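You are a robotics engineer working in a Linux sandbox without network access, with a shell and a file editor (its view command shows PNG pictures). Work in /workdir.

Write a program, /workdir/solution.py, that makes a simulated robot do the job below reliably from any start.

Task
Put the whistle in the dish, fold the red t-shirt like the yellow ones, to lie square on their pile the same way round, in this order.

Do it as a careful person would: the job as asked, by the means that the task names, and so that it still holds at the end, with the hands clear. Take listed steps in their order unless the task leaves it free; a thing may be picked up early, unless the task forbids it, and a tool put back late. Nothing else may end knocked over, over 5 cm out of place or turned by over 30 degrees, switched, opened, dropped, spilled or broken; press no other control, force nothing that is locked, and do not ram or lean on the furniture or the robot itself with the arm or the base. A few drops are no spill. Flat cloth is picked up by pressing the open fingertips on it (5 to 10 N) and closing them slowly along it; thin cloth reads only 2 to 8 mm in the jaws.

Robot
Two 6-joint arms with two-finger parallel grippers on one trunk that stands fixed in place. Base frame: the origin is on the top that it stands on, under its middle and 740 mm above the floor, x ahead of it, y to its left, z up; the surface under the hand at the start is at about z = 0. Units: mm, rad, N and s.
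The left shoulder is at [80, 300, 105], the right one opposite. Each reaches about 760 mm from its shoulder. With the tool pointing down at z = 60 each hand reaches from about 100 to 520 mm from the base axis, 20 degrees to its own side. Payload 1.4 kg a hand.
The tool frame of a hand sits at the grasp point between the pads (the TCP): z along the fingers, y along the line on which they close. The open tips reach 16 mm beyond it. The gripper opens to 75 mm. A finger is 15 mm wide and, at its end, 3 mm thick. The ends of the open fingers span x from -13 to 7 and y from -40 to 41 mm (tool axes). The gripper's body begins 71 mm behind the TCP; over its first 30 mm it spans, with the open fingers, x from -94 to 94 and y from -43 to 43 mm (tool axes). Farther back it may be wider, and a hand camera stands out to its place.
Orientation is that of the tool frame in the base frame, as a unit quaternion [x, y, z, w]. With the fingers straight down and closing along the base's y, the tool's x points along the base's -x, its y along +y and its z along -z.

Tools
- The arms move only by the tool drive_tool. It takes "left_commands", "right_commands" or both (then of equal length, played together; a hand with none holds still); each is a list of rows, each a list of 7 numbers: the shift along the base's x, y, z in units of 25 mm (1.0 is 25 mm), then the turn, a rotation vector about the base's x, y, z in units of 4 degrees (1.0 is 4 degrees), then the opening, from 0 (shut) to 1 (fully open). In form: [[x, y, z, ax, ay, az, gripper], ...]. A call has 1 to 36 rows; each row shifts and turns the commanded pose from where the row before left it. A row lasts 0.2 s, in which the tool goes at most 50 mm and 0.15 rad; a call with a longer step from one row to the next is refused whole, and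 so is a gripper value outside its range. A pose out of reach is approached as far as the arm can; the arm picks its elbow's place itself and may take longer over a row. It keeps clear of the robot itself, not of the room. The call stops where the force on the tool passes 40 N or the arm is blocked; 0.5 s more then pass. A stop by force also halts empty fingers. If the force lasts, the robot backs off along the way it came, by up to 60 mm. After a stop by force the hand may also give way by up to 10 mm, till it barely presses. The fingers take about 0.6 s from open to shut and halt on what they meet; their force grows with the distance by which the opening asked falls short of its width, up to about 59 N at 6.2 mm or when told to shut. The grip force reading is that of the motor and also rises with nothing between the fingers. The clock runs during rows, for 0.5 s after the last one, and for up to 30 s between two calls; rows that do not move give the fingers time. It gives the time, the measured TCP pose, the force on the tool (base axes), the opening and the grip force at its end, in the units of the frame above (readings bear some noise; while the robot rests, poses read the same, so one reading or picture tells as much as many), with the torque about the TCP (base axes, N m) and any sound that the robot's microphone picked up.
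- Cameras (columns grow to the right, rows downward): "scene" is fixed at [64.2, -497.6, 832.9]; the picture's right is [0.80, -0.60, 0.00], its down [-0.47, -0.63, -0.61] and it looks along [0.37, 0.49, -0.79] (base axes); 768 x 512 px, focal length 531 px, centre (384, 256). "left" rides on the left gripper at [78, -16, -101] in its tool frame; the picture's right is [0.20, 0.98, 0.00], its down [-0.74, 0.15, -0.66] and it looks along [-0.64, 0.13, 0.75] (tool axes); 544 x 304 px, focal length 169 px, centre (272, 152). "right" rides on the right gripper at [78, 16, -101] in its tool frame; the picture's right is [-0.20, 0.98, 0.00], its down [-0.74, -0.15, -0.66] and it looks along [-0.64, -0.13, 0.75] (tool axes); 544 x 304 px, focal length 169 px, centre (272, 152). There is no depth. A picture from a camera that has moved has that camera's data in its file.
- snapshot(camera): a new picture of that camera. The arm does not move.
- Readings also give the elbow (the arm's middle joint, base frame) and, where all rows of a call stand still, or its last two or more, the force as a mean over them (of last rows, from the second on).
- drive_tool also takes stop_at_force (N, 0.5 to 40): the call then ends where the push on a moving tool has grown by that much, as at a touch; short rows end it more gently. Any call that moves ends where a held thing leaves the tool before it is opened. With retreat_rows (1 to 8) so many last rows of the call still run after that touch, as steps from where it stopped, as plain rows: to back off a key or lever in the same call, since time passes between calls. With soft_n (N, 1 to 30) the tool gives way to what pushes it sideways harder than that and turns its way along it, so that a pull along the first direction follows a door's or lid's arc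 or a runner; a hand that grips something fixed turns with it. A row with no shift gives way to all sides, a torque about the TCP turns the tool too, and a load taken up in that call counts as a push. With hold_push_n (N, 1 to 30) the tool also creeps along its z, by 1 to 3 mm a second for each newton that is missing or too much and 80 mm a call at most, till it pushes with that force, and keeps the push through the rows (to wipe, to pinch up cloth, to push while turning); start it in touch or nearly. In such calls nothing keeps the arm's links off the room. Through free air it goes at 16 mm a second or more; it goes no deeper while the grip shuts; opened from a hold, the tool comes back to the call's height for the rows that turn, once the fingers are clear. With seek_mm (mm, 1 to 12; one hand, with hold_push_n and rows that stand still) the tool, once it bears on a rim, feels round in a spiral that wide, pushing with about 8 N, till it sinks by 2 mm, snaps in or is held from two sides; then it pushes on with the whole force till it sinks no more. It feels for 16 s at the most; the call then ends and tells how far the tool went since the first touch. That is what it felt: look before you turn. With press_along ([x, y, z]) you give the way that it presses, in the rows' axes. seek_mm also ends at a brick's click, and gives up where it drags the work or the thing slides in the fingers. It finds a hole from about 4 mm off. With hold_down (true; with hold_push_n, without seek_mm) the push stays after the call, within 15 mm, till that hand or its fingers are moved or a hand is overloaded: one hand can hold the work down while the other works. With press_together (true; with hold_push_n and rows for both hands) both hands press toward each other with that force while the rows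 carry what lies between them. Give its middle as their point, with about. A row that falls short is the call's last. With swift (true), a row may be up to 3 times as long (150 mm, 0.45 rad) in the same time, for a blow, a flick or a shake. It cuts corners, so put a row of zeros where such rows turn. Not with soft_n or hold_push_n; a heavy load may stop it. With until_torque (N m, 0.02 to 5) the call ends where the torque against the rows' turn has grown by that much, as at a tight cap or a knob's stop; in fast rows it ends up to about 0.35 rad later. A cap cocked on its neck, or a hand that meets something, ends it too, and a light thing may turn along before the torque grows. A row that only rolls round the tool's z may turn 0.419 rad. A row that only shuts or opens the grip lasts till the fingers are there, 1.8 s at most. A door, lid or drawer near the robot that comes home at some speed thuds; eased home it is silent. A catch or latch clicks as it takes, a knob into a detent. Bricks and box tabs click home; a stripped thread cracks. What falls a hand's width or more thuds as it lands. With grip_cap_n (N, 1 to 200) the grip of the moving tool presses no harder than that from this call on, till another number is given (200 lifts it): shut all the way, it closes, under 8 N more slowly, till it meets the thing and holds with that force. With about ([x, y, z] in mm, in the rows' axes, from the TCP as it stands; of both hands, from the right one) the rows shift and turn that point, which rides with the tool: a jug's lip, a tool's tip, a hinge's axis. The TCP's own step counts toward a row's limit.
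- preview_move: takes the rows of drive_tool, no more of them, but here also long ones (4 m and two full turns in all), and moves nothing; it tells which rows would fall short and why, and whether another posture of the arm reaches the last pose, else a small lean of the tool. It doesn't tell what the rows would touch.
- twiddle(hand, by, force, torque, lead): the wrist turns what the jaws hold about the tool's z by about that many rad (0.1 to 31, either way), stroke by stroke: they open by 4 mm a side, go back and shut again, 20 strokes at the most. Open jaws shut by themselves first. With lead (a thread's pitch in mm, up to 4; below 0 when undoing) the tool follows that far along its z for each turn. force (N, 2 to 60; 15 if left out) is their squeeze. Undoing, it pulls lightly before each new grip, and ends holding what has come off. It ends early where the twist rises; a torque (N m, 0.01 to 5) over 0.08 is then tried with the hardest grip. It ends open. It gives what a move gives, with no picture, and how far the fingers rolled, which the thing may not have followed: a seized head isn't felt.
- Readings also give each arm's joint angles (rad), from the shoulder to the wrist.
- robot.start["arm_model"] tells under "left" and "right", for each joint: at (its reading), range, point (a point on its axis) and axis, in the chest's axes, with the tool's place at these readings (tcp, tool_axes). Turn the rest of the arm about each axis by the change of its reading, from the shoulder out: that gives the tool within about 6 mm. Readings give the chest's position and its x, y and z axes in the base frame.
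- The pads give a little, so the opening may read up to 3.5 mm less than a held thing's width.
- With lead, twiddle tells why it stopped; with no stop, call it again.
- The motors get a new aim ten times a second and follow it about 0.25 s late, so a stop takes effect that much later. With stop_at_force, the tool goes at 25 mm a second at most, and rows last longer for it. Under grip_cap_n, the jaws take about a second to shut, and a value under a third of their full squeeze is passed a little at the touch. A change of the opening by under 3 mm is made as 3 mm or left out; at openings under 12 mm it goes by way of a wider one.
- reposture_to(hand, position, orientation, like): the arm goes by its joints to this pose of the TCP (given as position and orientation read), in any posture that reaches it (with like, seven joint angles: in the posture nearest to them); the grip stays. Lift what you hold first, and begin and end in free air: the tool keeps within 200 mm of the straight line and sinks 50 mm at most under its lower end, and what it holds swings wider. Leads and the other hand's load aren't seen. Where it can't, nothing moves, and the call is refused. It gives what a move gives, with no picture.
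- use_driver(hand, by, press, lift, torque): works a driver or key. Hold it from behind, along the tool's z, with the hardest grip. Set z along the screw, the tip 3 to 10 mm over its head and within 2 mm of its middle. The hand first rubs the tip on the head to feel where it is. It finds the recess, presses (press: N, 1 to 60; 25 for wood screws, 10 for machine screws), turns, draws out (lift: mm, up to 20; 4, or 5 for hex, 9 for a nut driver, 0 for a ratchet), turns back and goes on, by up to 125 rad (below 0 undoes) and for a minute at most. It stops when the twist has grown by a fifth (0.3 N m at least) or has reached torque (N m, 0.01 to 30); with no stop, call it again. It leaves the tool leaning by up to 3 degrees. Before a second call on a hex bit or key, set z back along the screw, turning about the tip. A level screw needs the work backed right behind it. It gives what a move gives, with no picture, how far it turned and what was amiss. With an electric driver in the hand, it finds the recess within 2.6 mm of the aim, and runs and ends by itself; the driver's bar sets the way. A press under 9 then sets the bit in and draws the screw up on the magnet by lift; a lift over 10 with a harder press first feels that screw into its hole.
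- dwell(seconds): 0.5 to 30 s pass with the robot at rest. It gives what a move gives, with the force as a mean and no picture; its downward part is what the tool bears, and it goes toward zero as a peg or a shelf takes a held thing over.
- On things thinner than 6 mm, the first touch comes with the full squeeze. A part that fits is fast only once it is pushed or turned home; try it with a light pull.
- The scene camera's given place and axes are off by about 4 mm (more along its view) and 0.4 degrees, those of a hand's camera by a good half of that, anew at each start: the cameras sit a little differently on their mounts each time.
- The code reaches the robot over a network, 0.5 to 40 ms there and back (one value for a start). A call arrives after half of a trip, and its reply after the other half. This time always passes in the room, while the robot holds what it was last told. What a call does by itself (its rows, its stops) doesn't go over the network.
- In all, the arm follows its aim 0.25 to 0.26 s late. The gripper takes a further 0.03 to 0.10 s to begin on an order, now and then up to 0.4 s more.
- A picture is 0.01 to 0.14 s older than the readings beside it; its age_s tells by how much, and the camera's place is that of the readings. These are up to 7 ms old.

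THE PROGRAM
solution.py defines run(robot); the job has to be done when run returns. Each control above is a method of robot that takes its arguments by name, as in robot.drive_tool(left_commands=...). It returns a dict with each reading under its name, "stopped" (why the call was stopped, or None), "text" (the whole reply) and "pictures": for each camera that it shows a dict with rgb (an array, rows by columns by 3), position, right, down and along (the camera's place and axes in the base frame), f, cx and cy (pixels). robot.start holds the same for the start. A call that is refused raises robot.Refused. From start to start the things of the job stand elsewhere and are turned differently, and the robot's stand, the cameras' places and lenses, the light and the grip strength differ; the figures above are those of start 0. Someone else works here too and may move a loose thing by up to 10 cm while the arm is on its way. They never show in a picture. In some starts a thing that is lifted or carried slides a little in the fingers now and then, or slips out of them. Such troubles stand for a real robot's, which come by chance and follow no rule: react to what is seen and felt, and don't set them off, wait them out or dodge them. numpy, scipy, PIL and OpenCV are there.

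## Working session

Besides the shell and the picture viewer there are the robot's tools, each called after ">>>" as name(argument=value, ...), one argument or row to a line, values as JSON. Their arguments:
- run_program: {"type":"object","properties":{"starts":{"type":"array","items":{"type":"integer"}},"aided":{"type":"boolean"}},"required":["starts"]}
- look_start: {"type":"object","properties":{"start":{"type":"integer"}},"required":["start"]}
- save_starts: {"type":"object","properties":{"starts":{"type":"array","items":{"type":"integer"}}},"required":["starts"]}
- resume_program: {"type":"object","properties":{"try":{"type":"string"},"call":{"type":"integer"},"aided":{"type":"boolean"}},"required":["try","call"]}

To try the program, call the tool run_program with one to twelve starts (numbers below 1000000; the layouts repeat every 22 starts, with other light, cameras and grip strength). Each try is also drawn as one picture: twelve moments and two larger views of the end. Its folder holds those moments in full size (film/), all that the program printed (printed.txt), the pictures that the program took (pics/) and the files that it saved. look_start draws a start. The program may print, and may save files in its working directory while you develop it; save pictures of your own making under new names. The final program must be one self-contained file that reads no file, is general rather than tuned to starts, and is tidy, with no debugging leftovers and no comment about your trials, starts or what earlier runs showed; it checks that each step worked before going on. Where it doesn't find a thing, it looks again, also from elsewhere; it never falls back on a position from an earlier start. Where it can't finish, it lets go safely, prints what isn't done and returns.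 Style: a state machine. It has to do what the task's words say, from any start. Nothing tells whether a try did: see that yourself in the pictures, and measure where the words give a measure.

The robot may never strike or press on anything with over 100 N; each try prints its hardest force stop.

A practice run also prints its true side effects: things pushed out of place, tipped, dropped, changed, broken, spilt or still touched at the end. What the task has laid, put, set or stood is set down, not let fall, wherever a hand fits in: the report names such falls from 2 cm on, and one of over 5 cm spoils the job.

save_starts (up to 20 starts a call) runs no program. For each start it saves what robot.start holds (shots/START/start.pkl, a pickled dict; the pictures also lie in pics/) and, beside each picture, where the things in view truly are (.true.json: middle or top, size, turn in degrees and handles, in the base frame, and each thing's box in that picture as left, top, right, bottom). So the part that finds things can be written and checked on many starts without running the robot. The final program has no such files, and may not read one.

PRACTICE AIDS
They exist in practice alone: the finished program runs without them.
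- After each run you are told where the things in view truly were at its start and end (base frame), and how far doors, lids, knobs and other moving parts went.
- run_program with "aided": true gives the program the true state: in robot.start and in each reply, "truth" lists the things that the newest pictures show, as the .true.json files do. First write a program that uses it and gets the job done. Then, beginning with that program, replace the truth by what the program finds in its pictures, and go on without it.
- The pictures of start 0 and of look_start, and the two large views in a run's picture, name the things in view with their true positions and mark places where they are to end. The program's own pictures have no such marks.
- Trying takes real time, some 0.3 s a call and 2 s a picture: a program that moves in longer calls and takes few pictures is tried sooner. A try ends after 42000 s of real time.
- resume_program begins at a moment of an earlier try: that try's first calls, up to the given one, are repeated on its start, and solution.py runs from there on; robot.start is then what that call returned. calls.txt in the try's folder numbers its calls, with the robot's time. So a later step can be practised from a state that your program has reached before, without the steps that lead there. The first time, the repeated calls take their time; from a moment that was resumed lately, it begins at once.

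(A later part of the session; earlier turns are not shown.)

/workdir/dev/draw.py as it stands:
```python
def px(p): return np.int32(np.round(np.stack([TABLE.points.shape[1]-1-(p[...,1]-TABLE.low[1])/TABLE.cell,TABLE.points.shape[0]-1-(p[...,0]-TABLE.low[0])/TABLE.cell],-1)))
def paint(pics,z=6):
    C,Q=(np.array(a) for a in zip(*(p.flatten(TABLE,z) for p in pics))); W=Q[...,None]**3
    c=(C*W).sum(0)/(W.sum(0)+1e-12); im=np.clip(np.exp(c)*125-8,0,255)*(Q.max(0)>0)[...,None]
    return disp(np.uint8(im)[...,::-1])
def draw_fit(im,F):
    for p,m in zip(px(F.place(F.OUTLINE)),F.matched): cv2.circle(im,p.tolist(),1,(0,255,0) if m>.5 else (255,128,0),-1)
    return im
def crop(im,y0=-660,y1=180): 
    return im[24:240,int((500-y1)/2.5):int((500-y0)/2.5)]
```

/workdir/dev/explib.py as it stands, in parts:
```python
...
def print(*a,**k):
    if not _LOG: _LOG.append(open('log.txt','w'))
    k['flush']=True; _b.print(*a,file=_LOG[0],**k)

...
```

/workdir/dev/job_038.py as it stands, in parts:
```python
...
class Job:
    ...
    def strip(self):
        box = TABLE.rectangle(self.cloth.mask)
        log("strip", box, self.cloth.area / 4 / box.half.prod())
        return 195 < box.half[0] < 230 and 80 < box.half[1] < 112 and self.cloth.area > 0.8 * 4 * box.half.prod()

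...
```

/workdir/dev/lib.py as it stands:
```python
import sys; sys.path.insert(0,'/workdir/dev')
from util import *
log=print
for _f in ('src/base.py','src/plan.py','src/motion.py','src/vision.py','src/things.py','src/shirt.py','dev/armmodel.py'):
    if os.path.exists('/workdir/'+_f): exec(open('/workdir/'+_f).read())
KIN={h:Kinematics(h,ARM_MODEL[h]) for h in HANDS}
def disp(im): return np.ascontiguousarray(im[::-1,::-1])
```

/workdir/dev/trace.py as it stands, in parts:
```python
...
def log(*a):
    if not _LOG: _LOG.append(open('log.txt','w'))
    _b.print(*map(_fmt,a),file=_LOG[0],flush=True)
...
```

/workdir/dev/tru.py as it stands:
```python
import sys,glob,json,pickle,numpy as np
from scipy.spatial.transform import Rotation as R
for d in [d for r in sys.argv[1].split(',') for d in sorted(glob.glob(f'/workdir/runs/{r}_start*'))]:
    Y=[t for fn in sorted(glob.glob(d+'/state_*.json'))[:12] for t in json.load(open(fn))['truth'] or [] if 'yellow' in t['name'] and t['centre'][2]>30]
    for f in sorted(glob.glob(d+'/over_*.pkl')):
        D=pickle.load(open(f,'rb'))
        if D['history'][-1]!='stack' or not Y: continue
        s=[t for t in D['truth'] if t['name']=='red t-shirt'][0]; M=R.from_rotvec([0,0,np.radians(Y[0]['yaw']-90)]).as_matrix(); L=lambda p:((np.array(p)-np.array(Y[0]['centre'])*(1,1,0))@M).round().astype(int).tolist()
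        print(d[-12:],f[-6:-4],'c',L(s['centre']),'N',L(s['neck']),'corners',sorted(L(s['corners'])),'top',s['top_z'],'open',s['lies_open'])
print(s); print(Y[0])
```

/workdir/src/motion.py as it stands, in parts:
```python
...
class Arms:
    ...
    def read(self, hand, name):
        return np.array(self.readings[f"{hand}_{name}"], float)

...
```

```bash
cd /workdir && python3 dev/over.py 057,059 2>&1 | cut -c1-260; python3 dev/tru.py 057,059 | cut -c1-200
```

```text
057/230.02 edges [  3.  10. -17.  24.] size [243. 189.] box [227. 179.] out [ 1. 15.  5.  5.] yaw 3 fill 0.87 print [37. 10.] edges 1.02 collar 0.94 cr 0.025
057/230.04 edges [ 0. 16. -8. 20.] size [239. 194.] box [233. 183.] out [1. 5. 7. 4.] yaw 5 fill 0.89 print [41. -1.] edges 0.83 turn 0.57 cr 0.032
057/231.05 edges [ 22. -21. -21.   4.] size [224. 169.] box [211. 159.] out [ 2. 12.  4.  6.] yaw 4 fill 0.88 print [37.  8.] size 1.20 edges 0.92 cr 0.024
057/232.02 edges [ -8.  10. -12.  26.] size [230. 202.] box [219. 187.] out [ 4.  7.  5. 10.] yaw 0 fill 0.82 print [36. -8.] creases 1.38 edges 1.08 cr 0.103
057/232.04 edges [-2. -2. -9.  9.] size [224. 184.] box [208. 174.] out [ 1. 15.  4.  6.] yaw -1 fill 0.87 print [42. -4.] creases 0.94 size 0.85 cr 0.071
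057/233.02 edges [-8. 16. 10. 11.] size [242. 207.] box [227. 191.] out [ 5. 10.  8.  8.] yaw 3 fill 0.84 print [ 41. -13.] size 0.80 squareness 0.72 cr 0.031
057/234.02 edges [ 12. -12.  -1.   7.] size [230. 195.] box [216. 176.] out [ 5.  9. 14.  4.] yaw 5 fill 0.83 print [ 29. -18.] creases 1.44 outline 0.95 cr 0.108
057/235.02 edges [-9. 21.  8.  9.] size [243. 204.] box [227. 184.] out [ 3. 13.  8. 12.] yaw -2 fill 0.80 print [37.  2.] squareness 0.89 edges 0.88 cr 0.027
057/236.02 edges [11. 10.  8. 21.] size [247. 216.] box [239. 199.] out [2. 7. 8. 9.] yaw 1 fill 0.86 print [39.  7.] size 1.15 edges 0.85 cr 0.035
057/237.02 edges [19. -3.  1. 16.] size [250. 200.] box [235. 183.] out [ 2. 13. 10.  6.] yaw -4 fill 0.83 print [41.  1.] size 0.90 edges 0.78 cr 0.026
057/238.02 edges [-5.  5. -0. 15.] size [227. 202.] box [216. 172.] out [ 2.  9. 17. 14.] yaw 0 fill 0.82 print [46. -2.] outline 1.12 squareness 0.84 cr 0.038
057/238.04 edges [-8. 12.  8.  8.] size [240. 204.] box [223. 182.] out [ 6. 11. 12. 10.] yaw -4 fill 0.82 print [43.  0.] squareness 0.84 outline 0.79 cr 0.039
057/239.03 edges [ 5. 11. -4. 11.] size [245. 195.] box [232. 178.] out [ 4.  9.  4. 13.] yaw -3 fill 0.85 print [40. -8.] outline 0.87 creases 0.86 cr 0.065
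057/240.03 edges [15.  5.  1. -6.] size [245. 179.] box [226. 172.] out [ 3. 15.  4.  3.] yaw 5 fill 0.87 print [36. -2.] outline 0.86 collar 0.83 cr 0.034
057/241.02 edges [ 4. -2. -4.  1.] size [236. 183.] box [219. 174.] out [ 5. 12.  1.  8.] yaw -3 fill 0.84 print [ 38. -24.] collar 1.04 creases 0.81 cr 0.061
059/242.02 edges [  2. -12.   7.  16.] size [220. 209.] box [204. 204.] out [ 3. 12.  4.  2.] yaw 4 fill 0.87 print [ 49. -28.] size 0.98 print 0.92 cr 0.066
059/243.02 edges [ 11. -27. -14.  22.] size [208. 195.] box [192. 185.] out [8. 8. 4. 5.] yaw 5 fill 0.86 print [ 30. -12.] size 1.51 edges 1.13 cr 0.059
059/244.02 edges [ 8.  1. 21. 16.] size [230. 225.] box [211. 211.] out [ 4. 15. 12.  2.] yaw 7 fill 0.84 print [ 53. -22.] collar 1.67 size 1.53 cr 0.060
059/245.02 edges [-14.  14.  -0.   2.] size [242. 181.] box [215. 169.] out [ 9. 18. 10.  2.] yaw 9 fill 0.81 print [36.  3.] collar 1.67 turn 1.09 cr 0.072
059/246.04 edges [-15.  12.  10.  -0.] size [226. 199.] box [209. 179.] out [ 6. 11. 11.  9.] yaw -2 fill 0.82 print [44.  8.] squareness 0.83 size 0.79 cr 0.025
059/248.02 edges [ -5. -13.  -3.  -3.] size [216. 180.] box [201. 166.] out [ 4. 11.  6.  7.] yaw 6 fill 0.84 print [33. -4.] size 1.14 squareness 0.72 cr 0.048
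059/250.03 edges [-12.  -6.  10.   1.] size [226. 191.] box [192. 180.] out [11. 23.  1. 11.] yaw -9 fill 0.77 print [27.  9.] creases 1.76 size 1.51 cr 0.132
059/251.02 edges [ 7.  8.  8. 25.] size [245. 215.] box [220. 198.] out [ 2. 24. 14.  3.] yaw 5 fill 0.80 print [35. -2.] outline 1.31 size 1.11 cr 0.044
059/252.02 edges [ 8.  7.  4. 10.] size [245. 200.] box [233. 185.] out [ 2. 10.  6. 10.] yaw 2 fill 0.86 print [41.  7.] collar 0.73 size 0.71 cr 0.050
059/253.02 edges [ 3.  3.  4. 24.] size [234. 215.] box [225. 199.] out [ 2.  7.  3. 12.] yaw -3 fill 0.84 print [37. 20.] creases 1.19 size 1.10 cr 0.089
057_start230 02 c [12, -21, 64] N [-107, -2, 52] corners [[-111, 58, 61], [-93, -108, 34], [105, 76, 72], [114, -93, 67]] top 93.0 open 0.28
057_start230 04 c [13, -9, 64] N [-119, -6, 51] corners [[-130, 39, 51], [-91, -90, 56], [100, 84, 76], [115, -92, 64]] top 93.0 open 0.29
057_start231 05 c [33, -13, 68] N [-79, -4, 52] corners [[-85, 63, 58], [-66, -93, 58], [113, 68, 76], [123, -79, 81]] top 90.0 open 0.23
057_start232 02 c [4, -10, 64] N [-115, 4, 49] corners [[-126, 50, 48], [-91, -104, 23], [93, 67, 72], [105, -81, 67]] top 96.0 open 0.27
057_start232 04 c [18, -7, 67] N [-95, 13, 51] corners [[-93, 81, 72], [-80, -96, 66], [99, 72, 83], [101, -92, 62]] top 99.0 open 0.25
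057_start233 02 c [3, -1, 65] N [-119, -3, 43] corners [[-113, 86, 58], [-107, -100, 45], [100, -76, 66], [104, 78, 66]] top 88.0 open 0.29
057_start234 02 c [16, -15, 69] N [-88, 6, 51] corners [[-97, 63, 52], [-95, -85, 71], [96, -90, 74], [106, 71, 64]] top 105.0 open 0.25
057_start235 02 c [-1, 0, 66] N [-121, 8, 46] corners [[-109, 97, 62], [-106, -89, 50], [99, 71, 70], [100, -76, 68]] top 89.0 open 0.29
057_start236 02 c [13, -6, 63] N [-113, 3, 50] corners [[-109, 81, 51], [-103, -86, 47], [115, 72, 73], [119, -87, 63]] top 89.0 open 0.31
057_start237 02 c [24, -12, 64] N [-96, -13, 51] corners [[-90, -99, 52], [-80, 95, 61], [111, 69, 75], [130, -88, 67]] top 89.0 open 0.29
057_start238 02 c [10, -8, 65] N [-107, 3, 51] corners [[-110, 71, 59], [-70, -114, 51], [105, -84, 62], [106, 71, 72]] top 89.0 open 0.27
057_start238 04 c [4, 0, 64] N [-116, 4, 50] corners [[-114, 80, 56], [-105, -86, 50], [93, 81, 74], [104, -82, 66]] top 92.0 open 0.29
057_start239 03 c [11, -8, 66] N [-116, 0, 50] corners [[-114, 66, 57], [-112, -78, 45], [102, -92, 77], [107, 61, 79]] top 89.0 open 0.28
057_start240 03 c [29, 3, 67] N [-91, -26, 51] corners [[-101, 68, 60], [-72, -82, 54], [112, 94, 63], [126, -59, 79]] top 95.0 open 0.27
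057_start241 02 c [24, -3, 67] N [-102, 7, 51] corners [[-114, 49, 50], [-99, -70, 63], [111, -78, 75], [111, 68, 91]] top 97.0 open 0.26
059_start242 02 c [16, -10, 65] N [-94, -17, 51] corners [[-86, -105, 57], [-86, 68, 57], [91, 84, 57], [111, -93, 64]] top 99.0 open 0.28
059_start243 02 c [23, -10, 66] N [-61, -6, 53] corners [[-81, 70, 69], [-47, -114, 36], [98, 84, 85], [126, -74, 66]] top 98.0 open 0.26
059_start244 02 c [22, -3, 61] N [-89, -46, 54] corners [[-86, -92, 52], [-60, 113, 44], [110, 88, 65], [122, -74, 66]] top 81.0 open 0.3
059_start245 02 c [10, 4, 67] N [-113, 29, 57] corners [[-92, 76, 51], [-76, -97, 51], [95, -67, 66], [98, 89, 70]] top 99.0 open 0.25
059_start246 04 c [1, 4, 67] N [-114, 24, 53] corners [[-103, 88, 56], [-80, -96, 59], [93, 74, 62], [96, -80, 71]] top 97.0 open 0.26
059_start248 02 c [11, 0, 69] N [-92, 9, 51] corners [[-100, 74, 65], [-98, -72, 61], [103, 75, 75], [104, -61, 69]] top 99.0 open 0.23
059_start250 03 c [7, 7, 67] N [-87, 27, 51] corners [[-108, 100, 65], [-55, -92, 65], [102, -59, 82], [103, 79, 74]] top 98.0 open 0.25
059_start251 02 c [21, -10, 64] N [-98, 7, 51] corners [[-98, 75, 60], [-68, -122, 41], [107, 81, 62], [120, -78, 69]] top 92.0 open 0.3
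059_start252 02 c [18, 1, 64] N [-109, 16, 51] corners [[-110, 85, 56], [-73, -99, 55], [108, -72, 76], [112, 83, 72]] top 87.0 open 0.28
059_start253 02 c [16, 3, 64] N [-105, 30, 52] corners [[-112, 85, 48], [-59, -118, 13], [105, 85, 79], [114, -86, 72]] top 96.0 open 0.3
{'name': 'red t-shirt', 'centre': [319.0, 222.0, 64.0], 'corners': [[178.0, 278.0, 48.0], [269.0, 89.0, 13.0], [432.0, 153.0, 72.0], [391.0, 319.0, 79.0]], 'top_z': 96.0, 'own_corners': [[269.0, 89.0,
{'name': 'folded yellow t-shirt', 'centre': [304.0, 216.0, 39.0], 'size': [189.0, 229.0, 21.0], 'yaw': 101.0, 'tilt': 0, 'foot_top_z': [29.0, 50.0]}
```

View /workdir/dev/m0.png

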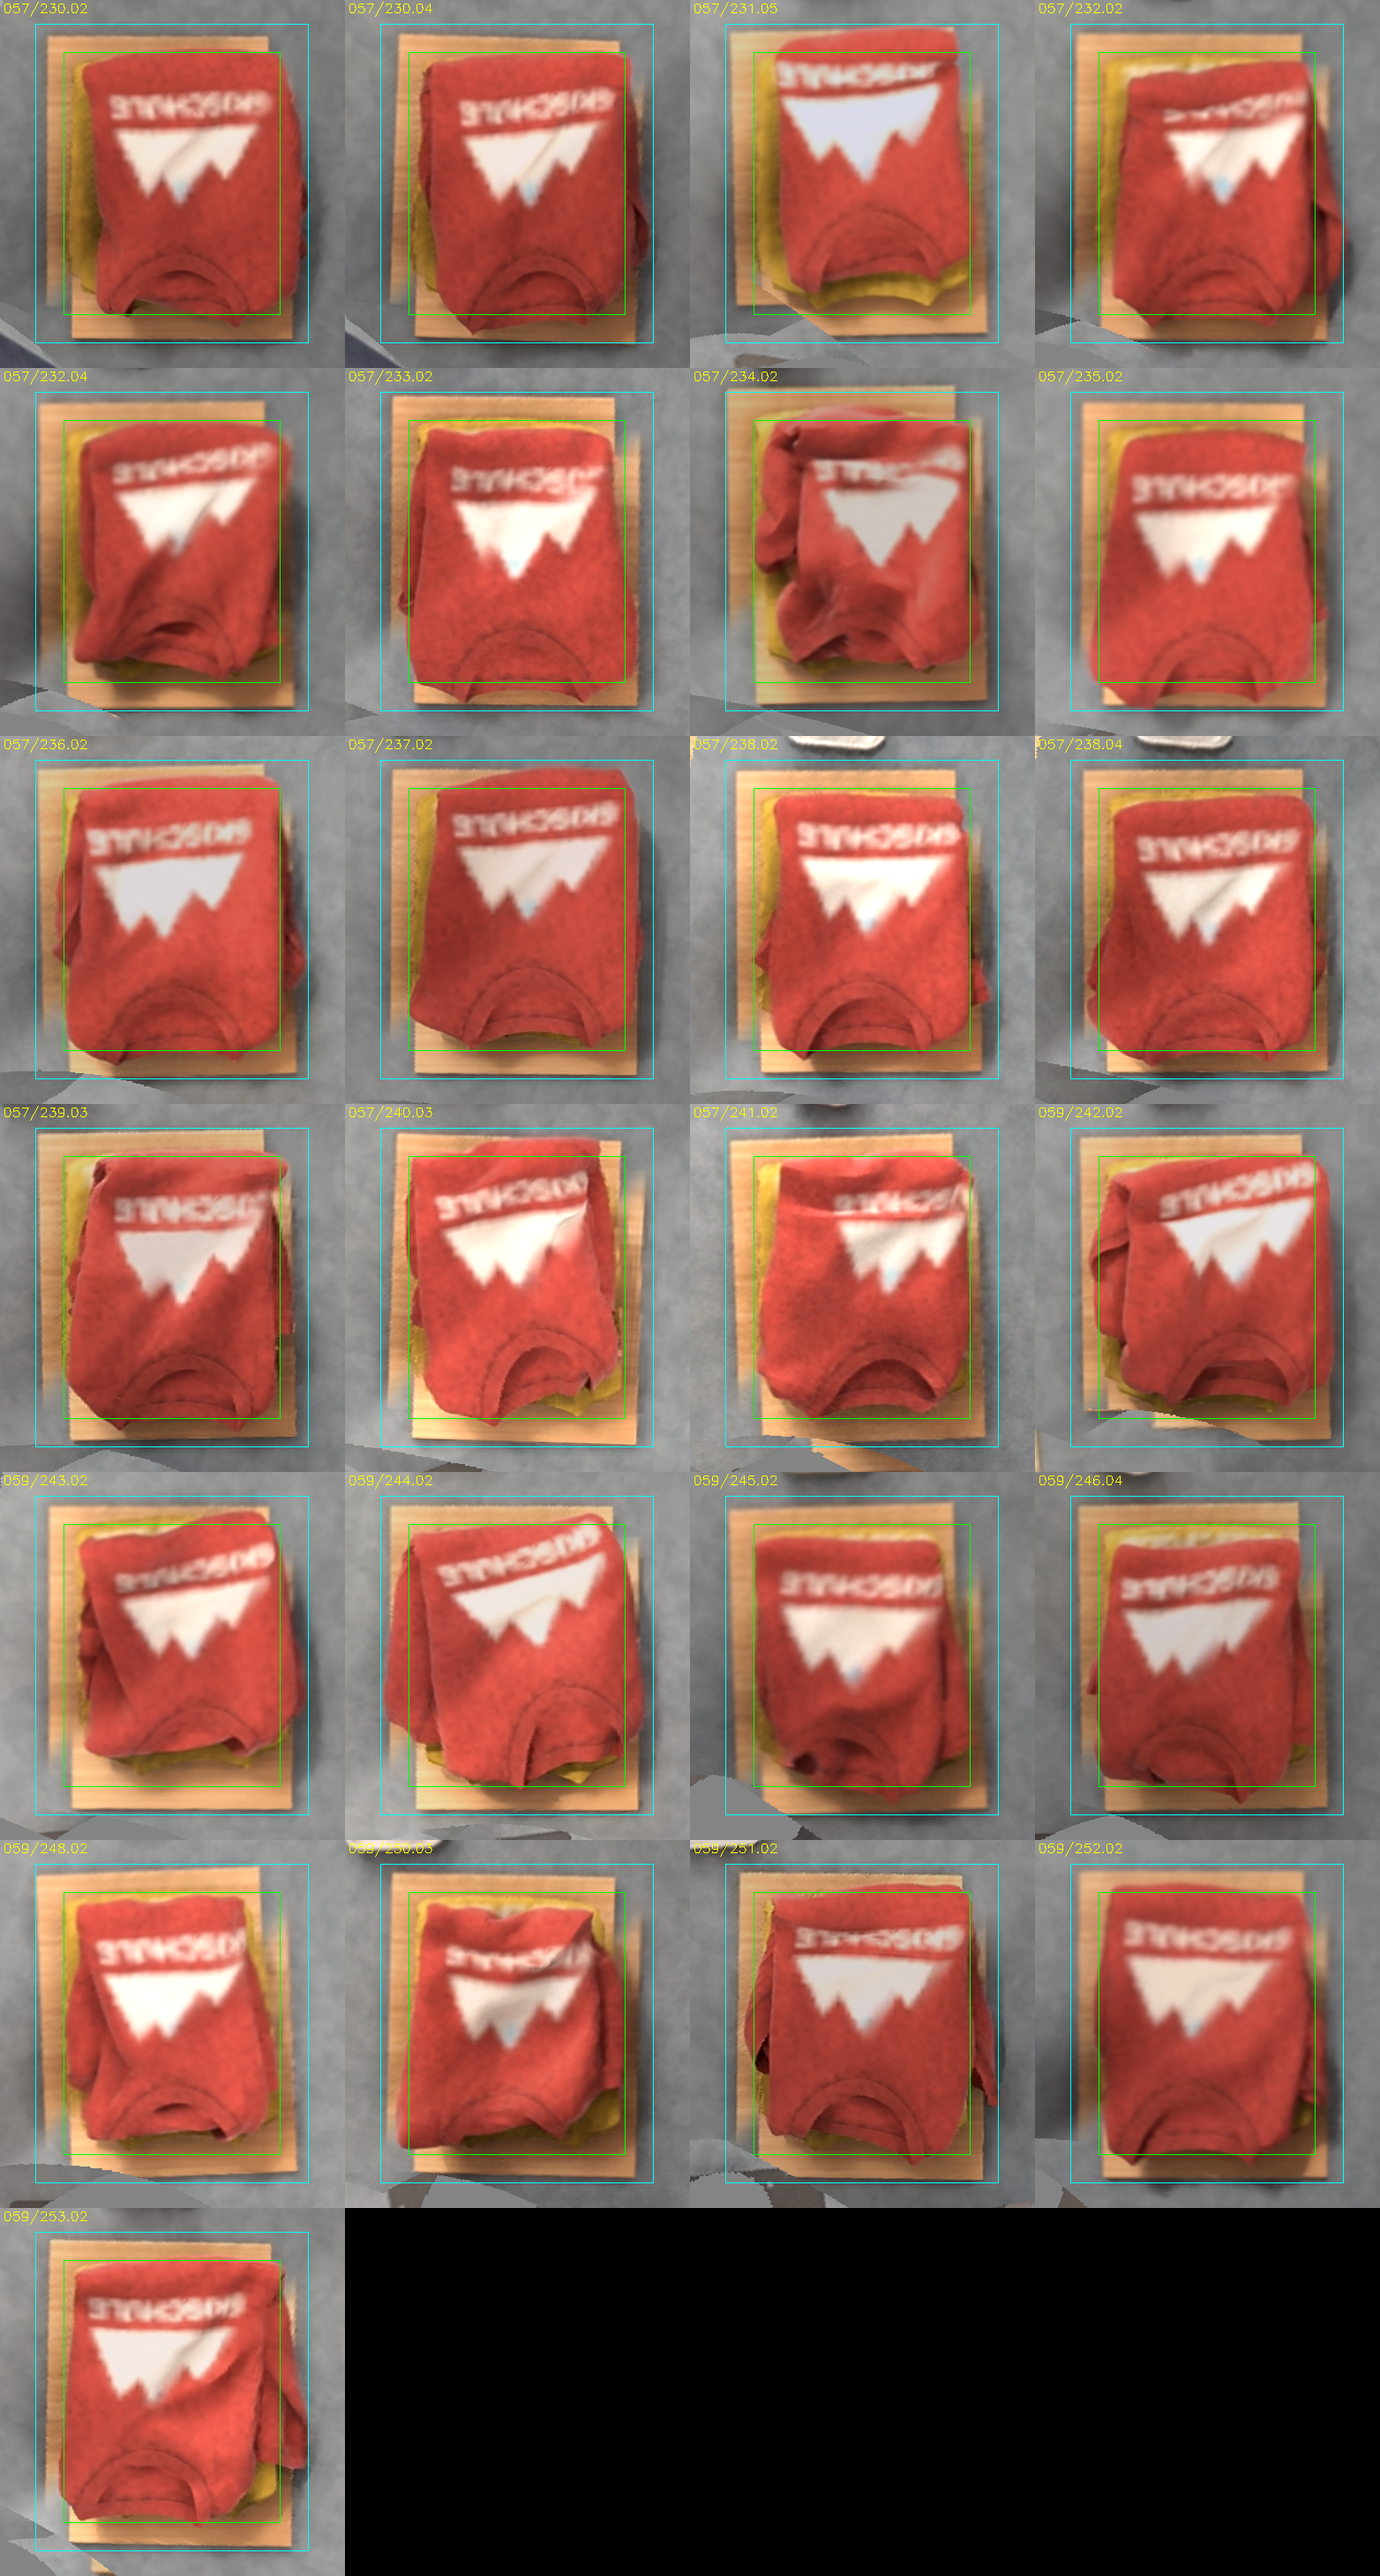

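```bash
cd /workdir && for d in runs/057_start23{0,3,5,6,7} runs/059_start24{2,3,4,5,8} runs/059_start25{1,2,3}; do echo == $d; awk '/^STATE stack/{f=1} /^STATE inspect/{f=0} f' $d/log.txt | grep -A4 "^PEEK\|ON PILE" | grep "snap.*scene\|ON PILE" | cut -c1-220 | head -3; grep -B1 "ON PILE" $d/log.txt | grep snap | head -1| cut -c1-220; done
```

```text
== runs/057_start230
[224] snap 93 scene {own_corners:[[173,12,116],[171,125,131],[161,36,160],[137,127,194]] neck:[147,96,84] lies_open:0.09 top_z:314}
[230] snap 96 scene {own_corners:[[240,3,23],[214,143,57],[249,55,61],[248,136,87]] neck:[171,113,53] lies_open:0.26 top_z:93}
ON PILE <287,94 13d 227x179> <281,116 9d 226x187> 1.06
[238] snap 101 scene {own_corners:[[242,0,22],[215,142,54],[254,51,59],[253,129,84]] neck:[176,104,52] lies_open:0.28 top_z:93}
== runs/057_start233
[245] snap 108 scene {own_corners:[[220,140,107],[230,266,135],[190,153,131],[182,201,184]] neck:[187,167,77] lies_open:0.10 top_z:305}
[251] snap 111 scene {own_corners:[[229,138,61],[244,268,62],[240,169,65],[274,213,84]] neck:[191,174,45] lies_open:0.27 top_z:90}
ON PILE <309,195 8d 227x191> <319,193 5d 226x189> 0.93
[259] snap 116 scene {own_corners:[[228,138,61],[243,267,61],[238,168,63],[272,212,84]] neck:[191,173,43] lies_open:0.29 top_z:88}
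== runs/057_start235
[198] snap 82 scene {own_corners:[[199,138,112],[264,268,124],[196,198,116],[199,240,182]] neck:[188,201,80] lies_open:0.11 top_z:314}
[204] snap 85 scene {own_corners:[[203,135,51],[250,272,56],[212,186,59],[258,233,82]] neck:[167,207,47] lies_open:0.27 top_z:94}
ON PILE <274,181 -10d 227x184> <285,181 -7d 224x187> 1.15
[212] snap 90 scene {own_corners:[[202,134,51],[249,273,56],[211,185,58],[255,232,82]] neck:[166,205,46] lies_open:0.29 top_z:89}
== runs/057_start236
[250] snap 104 scene {own_corners:[[222,155,119],[230,333,141],[235,225,122],[201,289,210]] neck:[203,262,89] lies_open:0.10 top_z:319}
[256] snap 107 scene {own_corners:[[238,139,22],[240,319,59],[236,224,51],[274,278,74]] neck:[180,254,48] lies_open:0.29 top_z:91}
ON PILE <299,252 -1d 239x199> <296,257 -3d 223x190> 1.20
[264] snap 112 scene {own_corners:[[239,141,19],[239,319,58],[237,222,51],[277,275,74]] neck:[183,248,50] lies_open:0.31 top_z:89}
== runs/057_start237
[222] snap 89 scene {own_corners:[[210,167,134],[233,276,124],[209,177,143],[194,271,216]] neck:[190,223,96] lies_open:0.10 top_z:323}
[228] snap 92 scene {own_corners:[[232,155,56],[273,279,66],[233,184,51],[305,252,83]] neck:[196,227,51] lies_open:0.26 top_z:98}
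ON PILE <314,190 -12d 235x183> <300,206 -8d 224x189> 0.98
[236] snap 97 scene {own_corners:[[238,144,56],[276,278,66],[235,181,51],[310,242,83]] neck:[202,210,51] lies_open:0.29 top_z:89}
== runs/059_start242
[272] snap 124 scene {own_corners:[[219,193,83],[264,342,133],[204,213,155],[207,298,210]] neck:[198,266,89] lies_open:0.11 top_z:311}
[278] snap 127 scene {own_corners:[[200,183,55],[253,317,51],[247,199,63],[267,271,84]] neck:[186,240,51] lies_open:0.25 top_z:96}
ON PILE <298,225 -2d 204x204> <291,232 -5d 219x188> 0.98 {edges:0.68 size:0.98 outline:0.67 turn:0.44 squareness:0.59 creases:0.88 print:0.92 collar:0.73}
[286] snap 132 scene {own_corners:[[198,179,54],[253,317,51],[246,198,59],[267,267,82]] neck:[187,232,51] lies_open:0.28 top_z:99}
== runs/059_start243
[254] snap 100 scene {own_corners:[[191,150,104],[263,303,118],[197,180,142],[194,285,179]] neck:[192,250,66] lies_open:0.11 top_z:295}
[260] snap 103 scene {own_corners:[[203,133,48],[250,308,54],[240,185,58],[240,253,71]] neck:[207,235,52] lies_open:0.24 top_z:98}
ON PILE <302,195 -1d 192x185> <288,210 -6d 222x186> 1.51 {edges:1.13 size:1.51 outline:0.47 turn:0.65 squareness:0.62 creases:0.79 print:0.41 collar:0.10}
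[268] snap 108 scene {own_corners:[[220,120,47],[254,298,53],[251,175,58],[248,241,72]] neck:[219,222,53] lies_open:0.26 top_z:98}
== runs/059_start244
[364] snap 143 scene {own_corners:[[203,219,75],[219,364,122],[191,202,158],[205,315,196]] neck:[192,272,81] lies_open:0.09 top_z:305}
[370] snap 146 scene {own_corners:[[212,219,52],[232,359,59],[252,203,71],[290,301,69]] neck:[187,251,53] lies_open:0.27 top_z:95}
ON PILE <305,263 -0d 211x211> <299,262 -8d 226x190> 1.67 {edges:0.89 size:1.53 outline:0.83 turn:0.92 squareness:0.74 creases:0.80 print:0.74 collar:1.67}
[378] snap 151 scene {own_corners:[[212,216,52],[232,358,59],[252,202,71],[296,289,66]] neck:[198,226,54] lies_open:0.30 top_z:81}
== runs/059_start245
[192] snap 81 scene {own_corners:[[146,68,101],[209,197,141],[134,53,187],[162,174,226]] neck:[142,150,93] lies_open:0.09 top_z:317}
[198] snap 84 scene {own_corners:[[173,45,51],[215,201,59],[240,71,66],[264,180,78]] neck:[151,148,54] lies_open:0.23 top_z:100}
ON PILE <252,120 9d 215x169> <258,121 0d 222x190> 1.67 {edges:0.58 size:0.79 outline:0.98 turn:1.09 squareness:0.88 creases:0.97 print:0.21 collar:1.67}
[206] snap 89 scene {own_corners:[[174,44,51],[215,203,58],[238,71,66],[262,182,78]] neck:[148,146,57] lies_open:0.25 top_z:99}
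== runs/059_start248
[381] snap 149 scene {own_corners:[[230,216,108],[221,338,113],[212,174,164],[202,306,210]] neck:[187,263,80] lies_open:0.09 top_z:309}
[387] snap 152 scene {own_corners:[[217,212,51],[229,333,63],[257,179,69],[296,292,66]] neck:[196,261,51] lies_open:0.21 top_z:100}
ON PILE <285,271 6d 201x166> <279,266 0d 220x190> 1.14 {edges:0.53 size:1.14 outline:0.62 turn:0.71 squareness:0.72 creases:0.64 print:0.31 collar:0.10}
[395] snap 157 scene {own_corners:[[217,212,51],[229,333,63],[256,178,69],[296,292,67]] neck:[196,261,51] lies_open:0.23 top_z:99}
== runs/059_start251
[175] snap 73 scene {own_corners:[[138,55,105],[211,178,143],[133,67,180],[137,155,235]] neck:[141,150,96] lies_open:0.10 top_z:324}
[181] snap 76 scene {own_corners:[[176,-7,45],[235,182,51],[237,41,63],[261,126,69]] neck:[158,127,51] lies_open:0.28 top_z:91}
ON PILE <269,102 -1d 220x198> <261,113 -6d 223x190> 1.31 {edges:1.05 size:1.11 outline:1.31 turn:0.61 squareness:0.92 creases:0.59 print:0.23 collar:1.04}
[189] snap 81 scene {own_corners:[[175,-5,41],[235,182,51],[235,41,63],[260,126,68]] neck:[158,126,51] lies_open:0.30 top_z:92}
== runs/059_start252
[254] snap 100 scene {own_corners:[[178,10,115],[161,144,116],[167,34,168],[142,143,216]] neck:[149,99,86] lies_open:0.08 top_z:312}
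[260] snap 103 scene {own_corners:[[227,15,55],[212,189,58],[259,64,62],[276,174,78]] neck:[172,122,51] lies_open:0.26 top_z:95}
ON PILE <277,130 11d 233x185> <273,130 9d 224x190> 0.73 {edges:0.42 size:0.71 outline:0.63 turn:0.21 squareness:0.66 creases:0.66 print:0.24 collar:0.73}
[268] snap 108 scene {own_corners:[[226,15,55],[212,190,58],[258,64,62],[276,175,78]] neck:[171,122,51] lies_open:0.28 top_z:87}
== runs/059_start253
[249] snap 108 scene {own_corners:[[213,84,115],[226,253,102],[232,148,126],[187,234,190]] neck:[194,193,77] lies_open:0.10 top_z:310}
[255] snap 111 scene {own_corners:[[270,90,13],[241,271,53],[246,171,55],[293,269,85]] neck:[194,228,52] lies_open:0.27 top_z:98}
ON PILE <315,215 9d 225x199> <310,223 11d 223x189> 1.19 {edges:1.00 size:1.10 outline:0.83 turn:0.34 squareness:0.75 creases:1.19 print:0.66 collar:1.04}
[263] snap 116 scene {own_corners:[[269,89,13],[241,271,52],[246,170,54],[293,266,88]] neck:[195,225,52] lies_open:0.30 top_z:96}
```

```bash
cd /workdir && cat dev/costmap.py; cat dev/lib.py; cat dev/res.py; cat dev/res.sh; cat dev/ed.py
```

```text
exec(open('/workdir/dev/lib.py').read()); exec(open('/workdir/src/job.py').read())
P=Planner(ARM_MODEL); R=Kinematics.RADII; M=float(os.environ.get('M',35))
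Planner.crowding=lambda s,a,b:np.maximum(M-gap(a[...,2:,:],R[2:],b[...,2:,:],R[2:]),0)/(M/35*11)
def show(kind,yaw,half,skew):
    print(kind,'yaw',yaw,'half',half,'skew',skew); yaw=np.radians(yaw)
    for x in (220,240,260,280,300):
        line=[]
        for y in (70,35,0,-35,-70,-105,-130):
            side,along=heading(yaw-np.pi/2),heading(yaw); c=vec(x,y,0)
            if kind=='half': spots={h:Spot(c+s*half*side,yaw+np.pi+skew,.25,47.,(.17,.08,0),.25*side*(s<0)) for h,s in pair(1,-1).items()}; later=({h:vec(265+s*60,-150,20) for h,s in pair(1,-1).items()},0,-along)
            else: spots={h:Spot(c+s*half*side,yaw+np.pi+skew,.15,54.,(.28,.2),side*(.45 if s<0 else -.25)) for h,s in pair(1,-1).items()}; later=({h:vec(370,230+s*60,70) for h,s in pair(1,-1).items()},np.pi-yaw,-along)
            g,cost=P.grasps(spots,*later); B=[KIN[h].balls(KIN[h].inverse(*g[h].pose[:2])[0]) for h in HANDS]
            line.append('%4.1f g%3.0f c%3.0f %+.1f %+.1f'%(cost,gap(B[0],R,B[1],R),P.clearance(B[1]),*(g[h].pose.axes[:,2]@side for h in HANDS)))
        print(x,' | '.join(line))
for a in sys.argv[1:]: k,*v=a.split(','); show(k,*map(float,v))
import sys; sys.path.insert(0,'/workdir/dev')
from util import *
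log=print
for _f in ('src/base.py','src/plan.py','src/motion.py','src/vision.py','src/things.py','src/shirt.py','dev/armmodel.py'):
    if os.path.exists('/workdir/'+_f): exec(open('/workdir/'+_f).read())
KIN={h:Kinematics(h,ARM_MODEL[h]) for h in HANDS}
def disp(im): return np.ascontiguousarray(im[::-1,::-1])
def run(robot):
    job=Job(Traced(robot))
    if job.robot.start['time']>5:
        with contextlib.suppress(Stuck): job.survey()
        if 'PILE' in SET: job.pile=Block(vec(*SET['PILE'][:2],0),np.radians(SET['PILE'][2]),vec(111,93),50.)
        job.dish=job.search(find_dish,job.free_table(),job.look(1)); job.keep_off()
        job.whistle_done=True; job.history=list(RESUME); job.survey=lambda:'inspect'; job.find_whistle=lambda:'done'
        for s in STOP_AT: setattr(job,s,lambda:'done')
        globals().update(SET)
    job.run()
#!/bin/bash
# res.sh "last step" "states to stop at" "NAME=value,..."
cd /workdir; echo "RESUME=['$1']; STOP_AT='${2:-drag_out lay}'.split(); SET=dict($3)" > /tmp/cfg.py; dev/mk.sh /tmp/cfg.py dev/res.py $4
def edit(p,*pairs):
    s=open(p).read()
    for a,b in pairs:
        assert s.count(a)==1,(p,a,s.count(a)); s=s.replace(a,b)
    open(p,'w').write(s)
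def between(p,a,b,new):
    s=open(p).read(); i=s.index(a); j=s.index(b,i) if b else len(s); open(p,'w').write(s[:i]+new+s[j:])
```

```bash
cd /workdir && cat > dev/rel.py <<'E'
import sys,glob,re,numpy as np
for d in [d for r in sys.argv[1].split(',') for d in sorted(glob.glob(f'/workdir/runs/{r}_start*'))]:
    T=open(d+'/log.txt').read()
    for part in T.split('STATE stack')[1:]:
        if 'ON PILE' not in part.split('STATE inspect')[0]: continue
        part=part.split('STATE inspect')[0]; L=part.split('\n')
        N=[np.array(eval(m)) for m in re.findall(r'neck:(\[.*?\])',part)]
        P=[l for l in L if l.startswith('      l ')]
        k=[i for i,l in enumerate(L) if l.startswith('PEEK')][1]
        print(d[-3:],'shift',N[2]-N[1],P[-1].strip()); print('     ',L[k-1][:150]); print('     ',L[k+4][:190])
E
python3 dev/rel.py 057,059
```

```text
230 shift [ 5 -9 -1] l [343,195,73] z[-0.30,-0.50,-0.90] y[-0.90,-0.20,0.40] r [377,78,73] z[-0.10,0.70,-0.70] y[-1,0.20,0.20]
      [229] w3351 t314.4 | l [350, 200, 85] F[2, -2, 0] w6.2 g41 | r [376, 69, 87] F[-4, 0, 2] w4.7 g59 
      [233] w3510 t321.4 | l [381, 210, 144] F[-1, 0, -1] w22.2 g0 | r [422, 63, 123] F[-1, 0, 0] w22.6 g0 
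230 shift [0 0 0] l [343,199,73] z[-0.30,-0.50,-0.80] y[-0.90,-0.20,0.40] r [384,86,73] z[-0.10,0.60,-0.80] y[-0.90,0.20,0.30]
      [433] w6187 t613.5 | l [349, 204, 86] F[1, -1, 1] w6.2 g32 | r [385, 77, 86] F[-5, -1, 0] w5.1 g59 
      [437] w6239 t616.4 | l [381, 214, 145] F[0, 0, -1] w22.2 g0 | r [430, 73, 125] F[3, 2, 2] w22.2 g0 
231 shift [ 9 -3 -2] l [367,287,73] z[-0.10,-0.40,-0.90] y[-1,0.30,-0] r [390,164,73] z[0.30,0.50,-0.80] y[-0.90,-0.10,-0.40]
      [432] w6202 t655.2 | l [370, 293, 85] F[2, -1, 1] w6.4 g32 | r [386, 160, 87] F[-1, 1, 2] w7.3 g33 
      [436] w6248 t657.8 | l [401, 302, 141] F[-2, -1, -1] w22.4 g0 | r [426, 158, 120] F[-2, -2, -1] w22.1 g0 
232 shift [ 0 -3  0] l [343,277,73] z[-0.10,-0.40,-0.90] y[-1,0.20,-0] r [381,171,73] z[0.10,0.60,-0.80] y[-0.90,0.30,0.10]
      [187] w2892 t271.6 | l [346, 282, 88] F[2, -2, 0] w5.3 g54 | r [375, 165, 88] F[-6, -3, 1] w4.0 g54 
      [191] w2956 t274.3 | l [376, 290, 143] F[2, 0, 0] w22.1 g0 | r [428, 153, 120] F[0, 0, -1] w22.8 g0 
232 shift [-2 -5 -4] l [351,281,73] z[-0.10,-0.40,-0.90] y[-0.90,0.40,-0.10] r [374,167,73] z[-0.10,0.70,-0.70] y[-1,0.10,0.30]
      [391] w5738 t574.5 | l [354, 284, 87] F[4, -1, 2] w5.9 g43 | r [372, 161, 86] F[-5, 0, 0] w6.9 g29 
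      [395] w5886 t581.6 | l [382, 298, 139] F[-1, 0, -1] w22.8 g0 | r [423, 147, 120] F[1, 1, -1] w22.8 g0 
233 shift [ 0 -1 -2] l [383,261,73] z[0,-0.20,-1] y[-1,0.20,-0] r [393,148,73] z[-0.10,0.70,-0.70] y[-1,-0,0.20]
      [250] w3499 t336.3 | l [386, 264, 87] F[1, 1, 2] w5.4 g45 | r [393, 139, 87] F[-6, -3, 1] w4.9 g56 
      [254] w3678 t344.2 | l [413, 266, 144] F[0, -1, -1] w22.4 g0 | r [442, 135, 117] F[0, -1, -2] w23.0 g0 
234 shift [-2 -2  0] l [380,270,73] z[-0.10,-0.30,-1] y[-0.90,0.40,-0.10] r [355,156,73] z[-0.20,0.70,-0.70] y[-0.90,0.20,0.40]
      [328] w4890 t469.2 | l [381, 272, 89] F[-1, -2, 1] w4.5 g60 | r [357, 150, 86] F[2, 5, 4] w5.4 g36 
      [332] w4946 t471.8 | l [418, 277, 140] F[-1, 0, -1] w22.5 g0 | r [395, 128, 118] F[0, 0, -2] w22.5 g0 
235 shift [-1 -2 -1] l [374,227,73] z[-0.10,-0.30,-1] y[-0.90,0.40,-0] r [361,106,73] z[-0.30,0.70,-0.70] y[-0.80,0.20,0.50]
      [203] w3121 t293.5 | l [377, 229, 90] F[0, -4, 1] w2.6 g51 | r [365, 98, 85] F[2, 4, 1] w5.9 g32 
      [207] w3264 t300.6 | l [410, 240, 138] F[-1, 0, 0] w22.8 g0 | r [403, 80, 131] F[-3, -2, -2] w22.8 g0 
236 shift [ 3 -6  2] l [380,307,73] z[-0.10,-0.30,-1] y[-0.90,0.30,-0] r [383,181,73] z[0,0.60,-0.80] y[-0.90,0.30,0.20]
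      [255] w3808 t367.5 | l [382, 310, 86] F[1, -2, 1] w6.8 g12 | r [380, 176, 86] F[1, 4, 3] w5.1 g59 
      [259] w3962 t374.7 | l [414, 317, 137] F[-1, -1, -2] w22.8 g0 | r [428, 153, 120] F[1, 1, 0] w22.1 g0 
237 shift [  6 -17   0] l [386,255,73] z[-0.10,-0.20,-1] y[-0.90,0.40,-0.10] r [384,127,73] z[-0.20,0.70,-0.70] y[-0.90,0.10,0.40]
      [227] w3643 t335.4 | l [388, 256, 88] F[3, -4, 1] w6.1 g24 | r [384, 123, 84] F[0, 4, 1] w7.5 g38 
      [231] w3707 t337.9 | l [423, 266, 137] F[1, 0, 0] w22.2 g0 | r [425, 99, 120] F[0, 0, -1] w22.5 g0 
238 shift [ 3 -7  0] l [368,312,73] z[-0.10,-0.30,-0.90] y[-0.90,0.30,-0] r [371,185,73] z[0,0.60,-0.80] y[-0.90,0.30,0.20]
      [259] w3500 t364.9 | l [371, 315, 86] F[3, 2, 2] w6.2 g39 | r [372, 180, 84] F[2, 4, 2] w6.6 g26 
      [263] w3574 t368.1 | l [404, 317, 140] F[0, 1, 0] w22.2 g0 | r [416, 164, 130] F[4, 5, 2] w22.6 g0 
238 shift [ 0 -2  1] l [368,315,73] z[-0.10,-0.30,-0.90] y[-0.90,0.30,-0] r [382,189,73] z[0.10,0.70,-0.70] y[-1,0.30,0.10]
      [467] w6237 t668.5 | l [371, 320, 90] F[-1, -2, 1] w5.1 g54 | r [380, 183, 88] F[-1, 2, 3] w5.0 g55 
      [471] w6276 t671.0 | l [405, 323, 142] F[1, 0, 0] w22.2 g0 | r [428, 171, 118] F[-1, -2, -2] w22.1 g0 
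239 shift [  3 -15   6] l [378,292,73] z[-0.10,-0.30,-1] y[-0.90,0.40,-0.10] r [365,159,73] z[-0.10,0.60,-0.80] y[-0.90,0.40,0.30]
      [253] w3292 t357.4 | l [380, 296, 86] F[3, -1, 1] w5.2 g57 | r [365, 154, 86] F[1, 3, 3] w6.5 g32 
      [257] w3364 t360.2 | l [412, 301, 138] F[1, 1, 0] w22.2 g0 | r [404, 135, 125] F[-2, -2, -1] w22.5 g0 
240 shift [ 12 -17   0] l [388,327,73] z[0.10,-0.40,-0.90] y[-0.90,0.30,-0.30] r [382,218,73] z[0.60,0.30,-0.70] y[-0.80,0.30,-0.60]
      [238] w3526 t349.8 | l [387, 334, 85] F[1, 0, 1] w3.9 g54 | r [374, 217, 89] F[0, 4, 4] w6.6 g32 
      [242] w3711 t357.0 | l [420, 332, 138] F[-1, 0, -2] w22.9 g0 | r [416, 198, 122] F[0, 0, 0] w22.6 g0 
241 shift [  7 -11   0] l [367,348,73] z[0,-0.40,-0.90] y[-0.90,0.30,-0.20] r [361,214,73] z[0.10,0.70,-0.70] y[-1,0.10,-0]
      [245] w3531 t348.1 | l [368, 353, 91] F[0, -2, 1] w7.0 g37 | r [359, 206, 89] F[-1, 3, 0] w7.3 g27 
      [249] w3692 t355.2 | l [403, 360, 139] F[-1, 0, -1] w23.1 g0 | r [401, 194, 122] F[4, 4, 1] w22.0 g0 
242 shift [ 1 -8  0] l [353,295,73] z[-0.10,-0.30,-1] y[-0.90,0.40,-0] r [359,171,73] z[-0.30,0.80,-0.60] y[-0.80,0.10,0.60]
      [277] w3928 t364.1 | l [357, 297, 92] F[1, -4, 2] w6.1 g36 | r [361, 162, 87] F[0, 4, 2] w6.4 g31 
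      [281] w3992 t366.6 | l [394, 307, 144] F[-2, -1, -2] w31.3 g0 | r [410, 146, 130] F[3, 3, 1] w31.3 g0 
243 shift [ 12 -13   1] l [349,279,73] z[-0.10,-0.30,-1] y[-0.90,0.40,-0] r [354,165,73] z[-0.20,0.70,-0.70] y[-0.90,0.20,0.40]
      [259] w4573 t392.6 | l [353, 283, 88] F[1, -1, 0] w6.8 g33 | r [352, 157, 92] F[-1, 3, 4] w6.9 g36 
      [263] w4634 t395.3 | l [388, 283, 148] F[0, 1, -1] w31.7 g0 | r [409, 137, 118] F[-1, -3, -2] w31.9 g0 
244 shift [ 11 -25   1] l [376,325,73] z[-0.10,-0.20,-1] y[-0.90,0.40,-0] r [365,202,73] z[-0.10,0.80,-0.60] y[-0.90,0.20,0.40]
      [369] w5941 t561.3 | l [379, 326, 91] F[0, -3, 1] w5.6 g40 | r [366, 192, 90] F[-2, 1, 1] w7.3 g33 
      [373] w5985 t563.9 | l [420, 331, 149] F[4, 0, 2] w31.6 g0 | r [419, 171, 115] F[-1, -2, -1] w31.4 g0 
245 shift [-3 -2  3] l [333,185,73] z[-0.30,-0.50,-0.80] y[-0.90,0,0.30] r [351,53,73] z[-0.20,0.70,-0.70] y[-0.80,0.30,0.50]
      [197] w3026 t280.5 | l [341, 189, 88] F[2, -5, 1] w6.2 g37 | r [354, 51, 89] F[-1, 5, 2] w3.5 g52 
      [201] w3091 t283.0 | l [373, 201, 146] F[0, 0, -1] w31.2 g0 | r [399, 27, 126] F[0, 0, -1] w31.5 g0 
246 shift [-1 -1 -3] l [368,275,73] z[0,-0.20,-1] y[-0.90,0.40,-0.10] r [370,145,73] z[-0.20,0.70,-0.70] y[-0.80,0.30,0.50]
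      [425] w6135 t645.4 | l [369, 276, 90] F[-1, -2, 1] w6.8 g9 | r [371, 136, 87] F[-2, 0, 1] w6.4 g34  stops so far: 1, the hardest at 40 N
      [429] w6171 t648.1 | l [412, 283, 148] F[-1, 0, -1] w31.9 g0 | r [422, 128, 130] F[1, 2, 0] w31.5 g0  stops so far: 1, the hardest at 40 N
248 shift [0 0 0] l [359,325,73] z[-0.10,-0.20,-1] y[-1,0.30,0.10] r [362,202,73] z[-0,0.80,-0.60] y[-0.90,0.20,0.30]
      [386] w5945 t601.1 | l [361, 327, 86] F[1, 0, 1] w6.5 g26 | r [363, 191, 82] F[1, 3, 2] w5.1 g53 
      [390] w5992 t604.0 | l [401, 326, 148] F[2, 1, 0] w31.3 g0 | r [408, 178, 118] F[0, 0, -2] w31.3 g0 
250 shift [0 0 0] l [378,245,73] z[-0.10,-0.20,-1] y[-0.90,0.50,-0.10] r [335,125,73] z[-0.30,0.80,-0.60] y[-0.70,0.20,0.70]
      [253] w3861 t372.1 | l [376, 246, 89] F[-2, -1, 0] w6.7 g9 | r [341, 114, 84] F[-2, 0, 0] w6.1 g29 
      [257] w4022 t379.1 | l [420, 246, 148] F[-1, 0, -1] w31.7 g0 | r [385, 104, 132] F[0, -1, -2] w31.1 g0 
251 shift [ 0 -1  0] l [336,168,73] z[-0.10,-0.30,-1] y[-0.90,0.50,-0.10] r [336,55,73] z[-0.30,0.80,-0.60] y[-0.80,0.10,0.60]
      [180] w2907 t257.8 | l [342, 169, 89] F[3, -5, 1] w5.2 g53 | r [340, 47, 86] F[-3, 3, 1] w6.4 g33 
      [184] w2984 t260.5 | l [373, 178, 144] F[0, -1, -1] w31.2 g0 | r [389, 28, 135] F[3, 2, 0] w31.6 g0 
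252 shift [-1  0  0] l [347,199,73] z[0,-0.30,-1] y[-1,0.20,-0] r [366,89,73] z[-0.30,0.80,-0.60] y[-0.90,-0.10,0.30]
      [259] w4011 t380.0 | l [350, 201, 88] F[2, -3, 1] w5.9 g40 | r [369, 79, 82] F[-3, 2, 1] w7.4 g42 
      [263] w4188 t387.0 | l [384, 219, 144] F[-1, 1, -1] w31.9 g0 | r [415, 74, 132] F[0, 0, 0] w31.5 g0 
253 shift [ 1 -3  0] l [369,304,73] z[-0.10,-0.30,-0.90] y[-1,0.20,0] r [400,178,73] z[-0,0.70,-0.70] y[-1,0.10,0.20]
      [254] w4013 t343.9 | l [374, 307, 85] F[2, -2, 0] w5.5 g36 | r [397, 172, 86] F[-1, 3, 0] w5.9 g36 
      [258] w4079 t346.5 | l [406, 322, 145] F[0, 0, -2] w31.7 g0 | r [448, 165, 114] F[-2, -1, -3] w31.0 g0 
```

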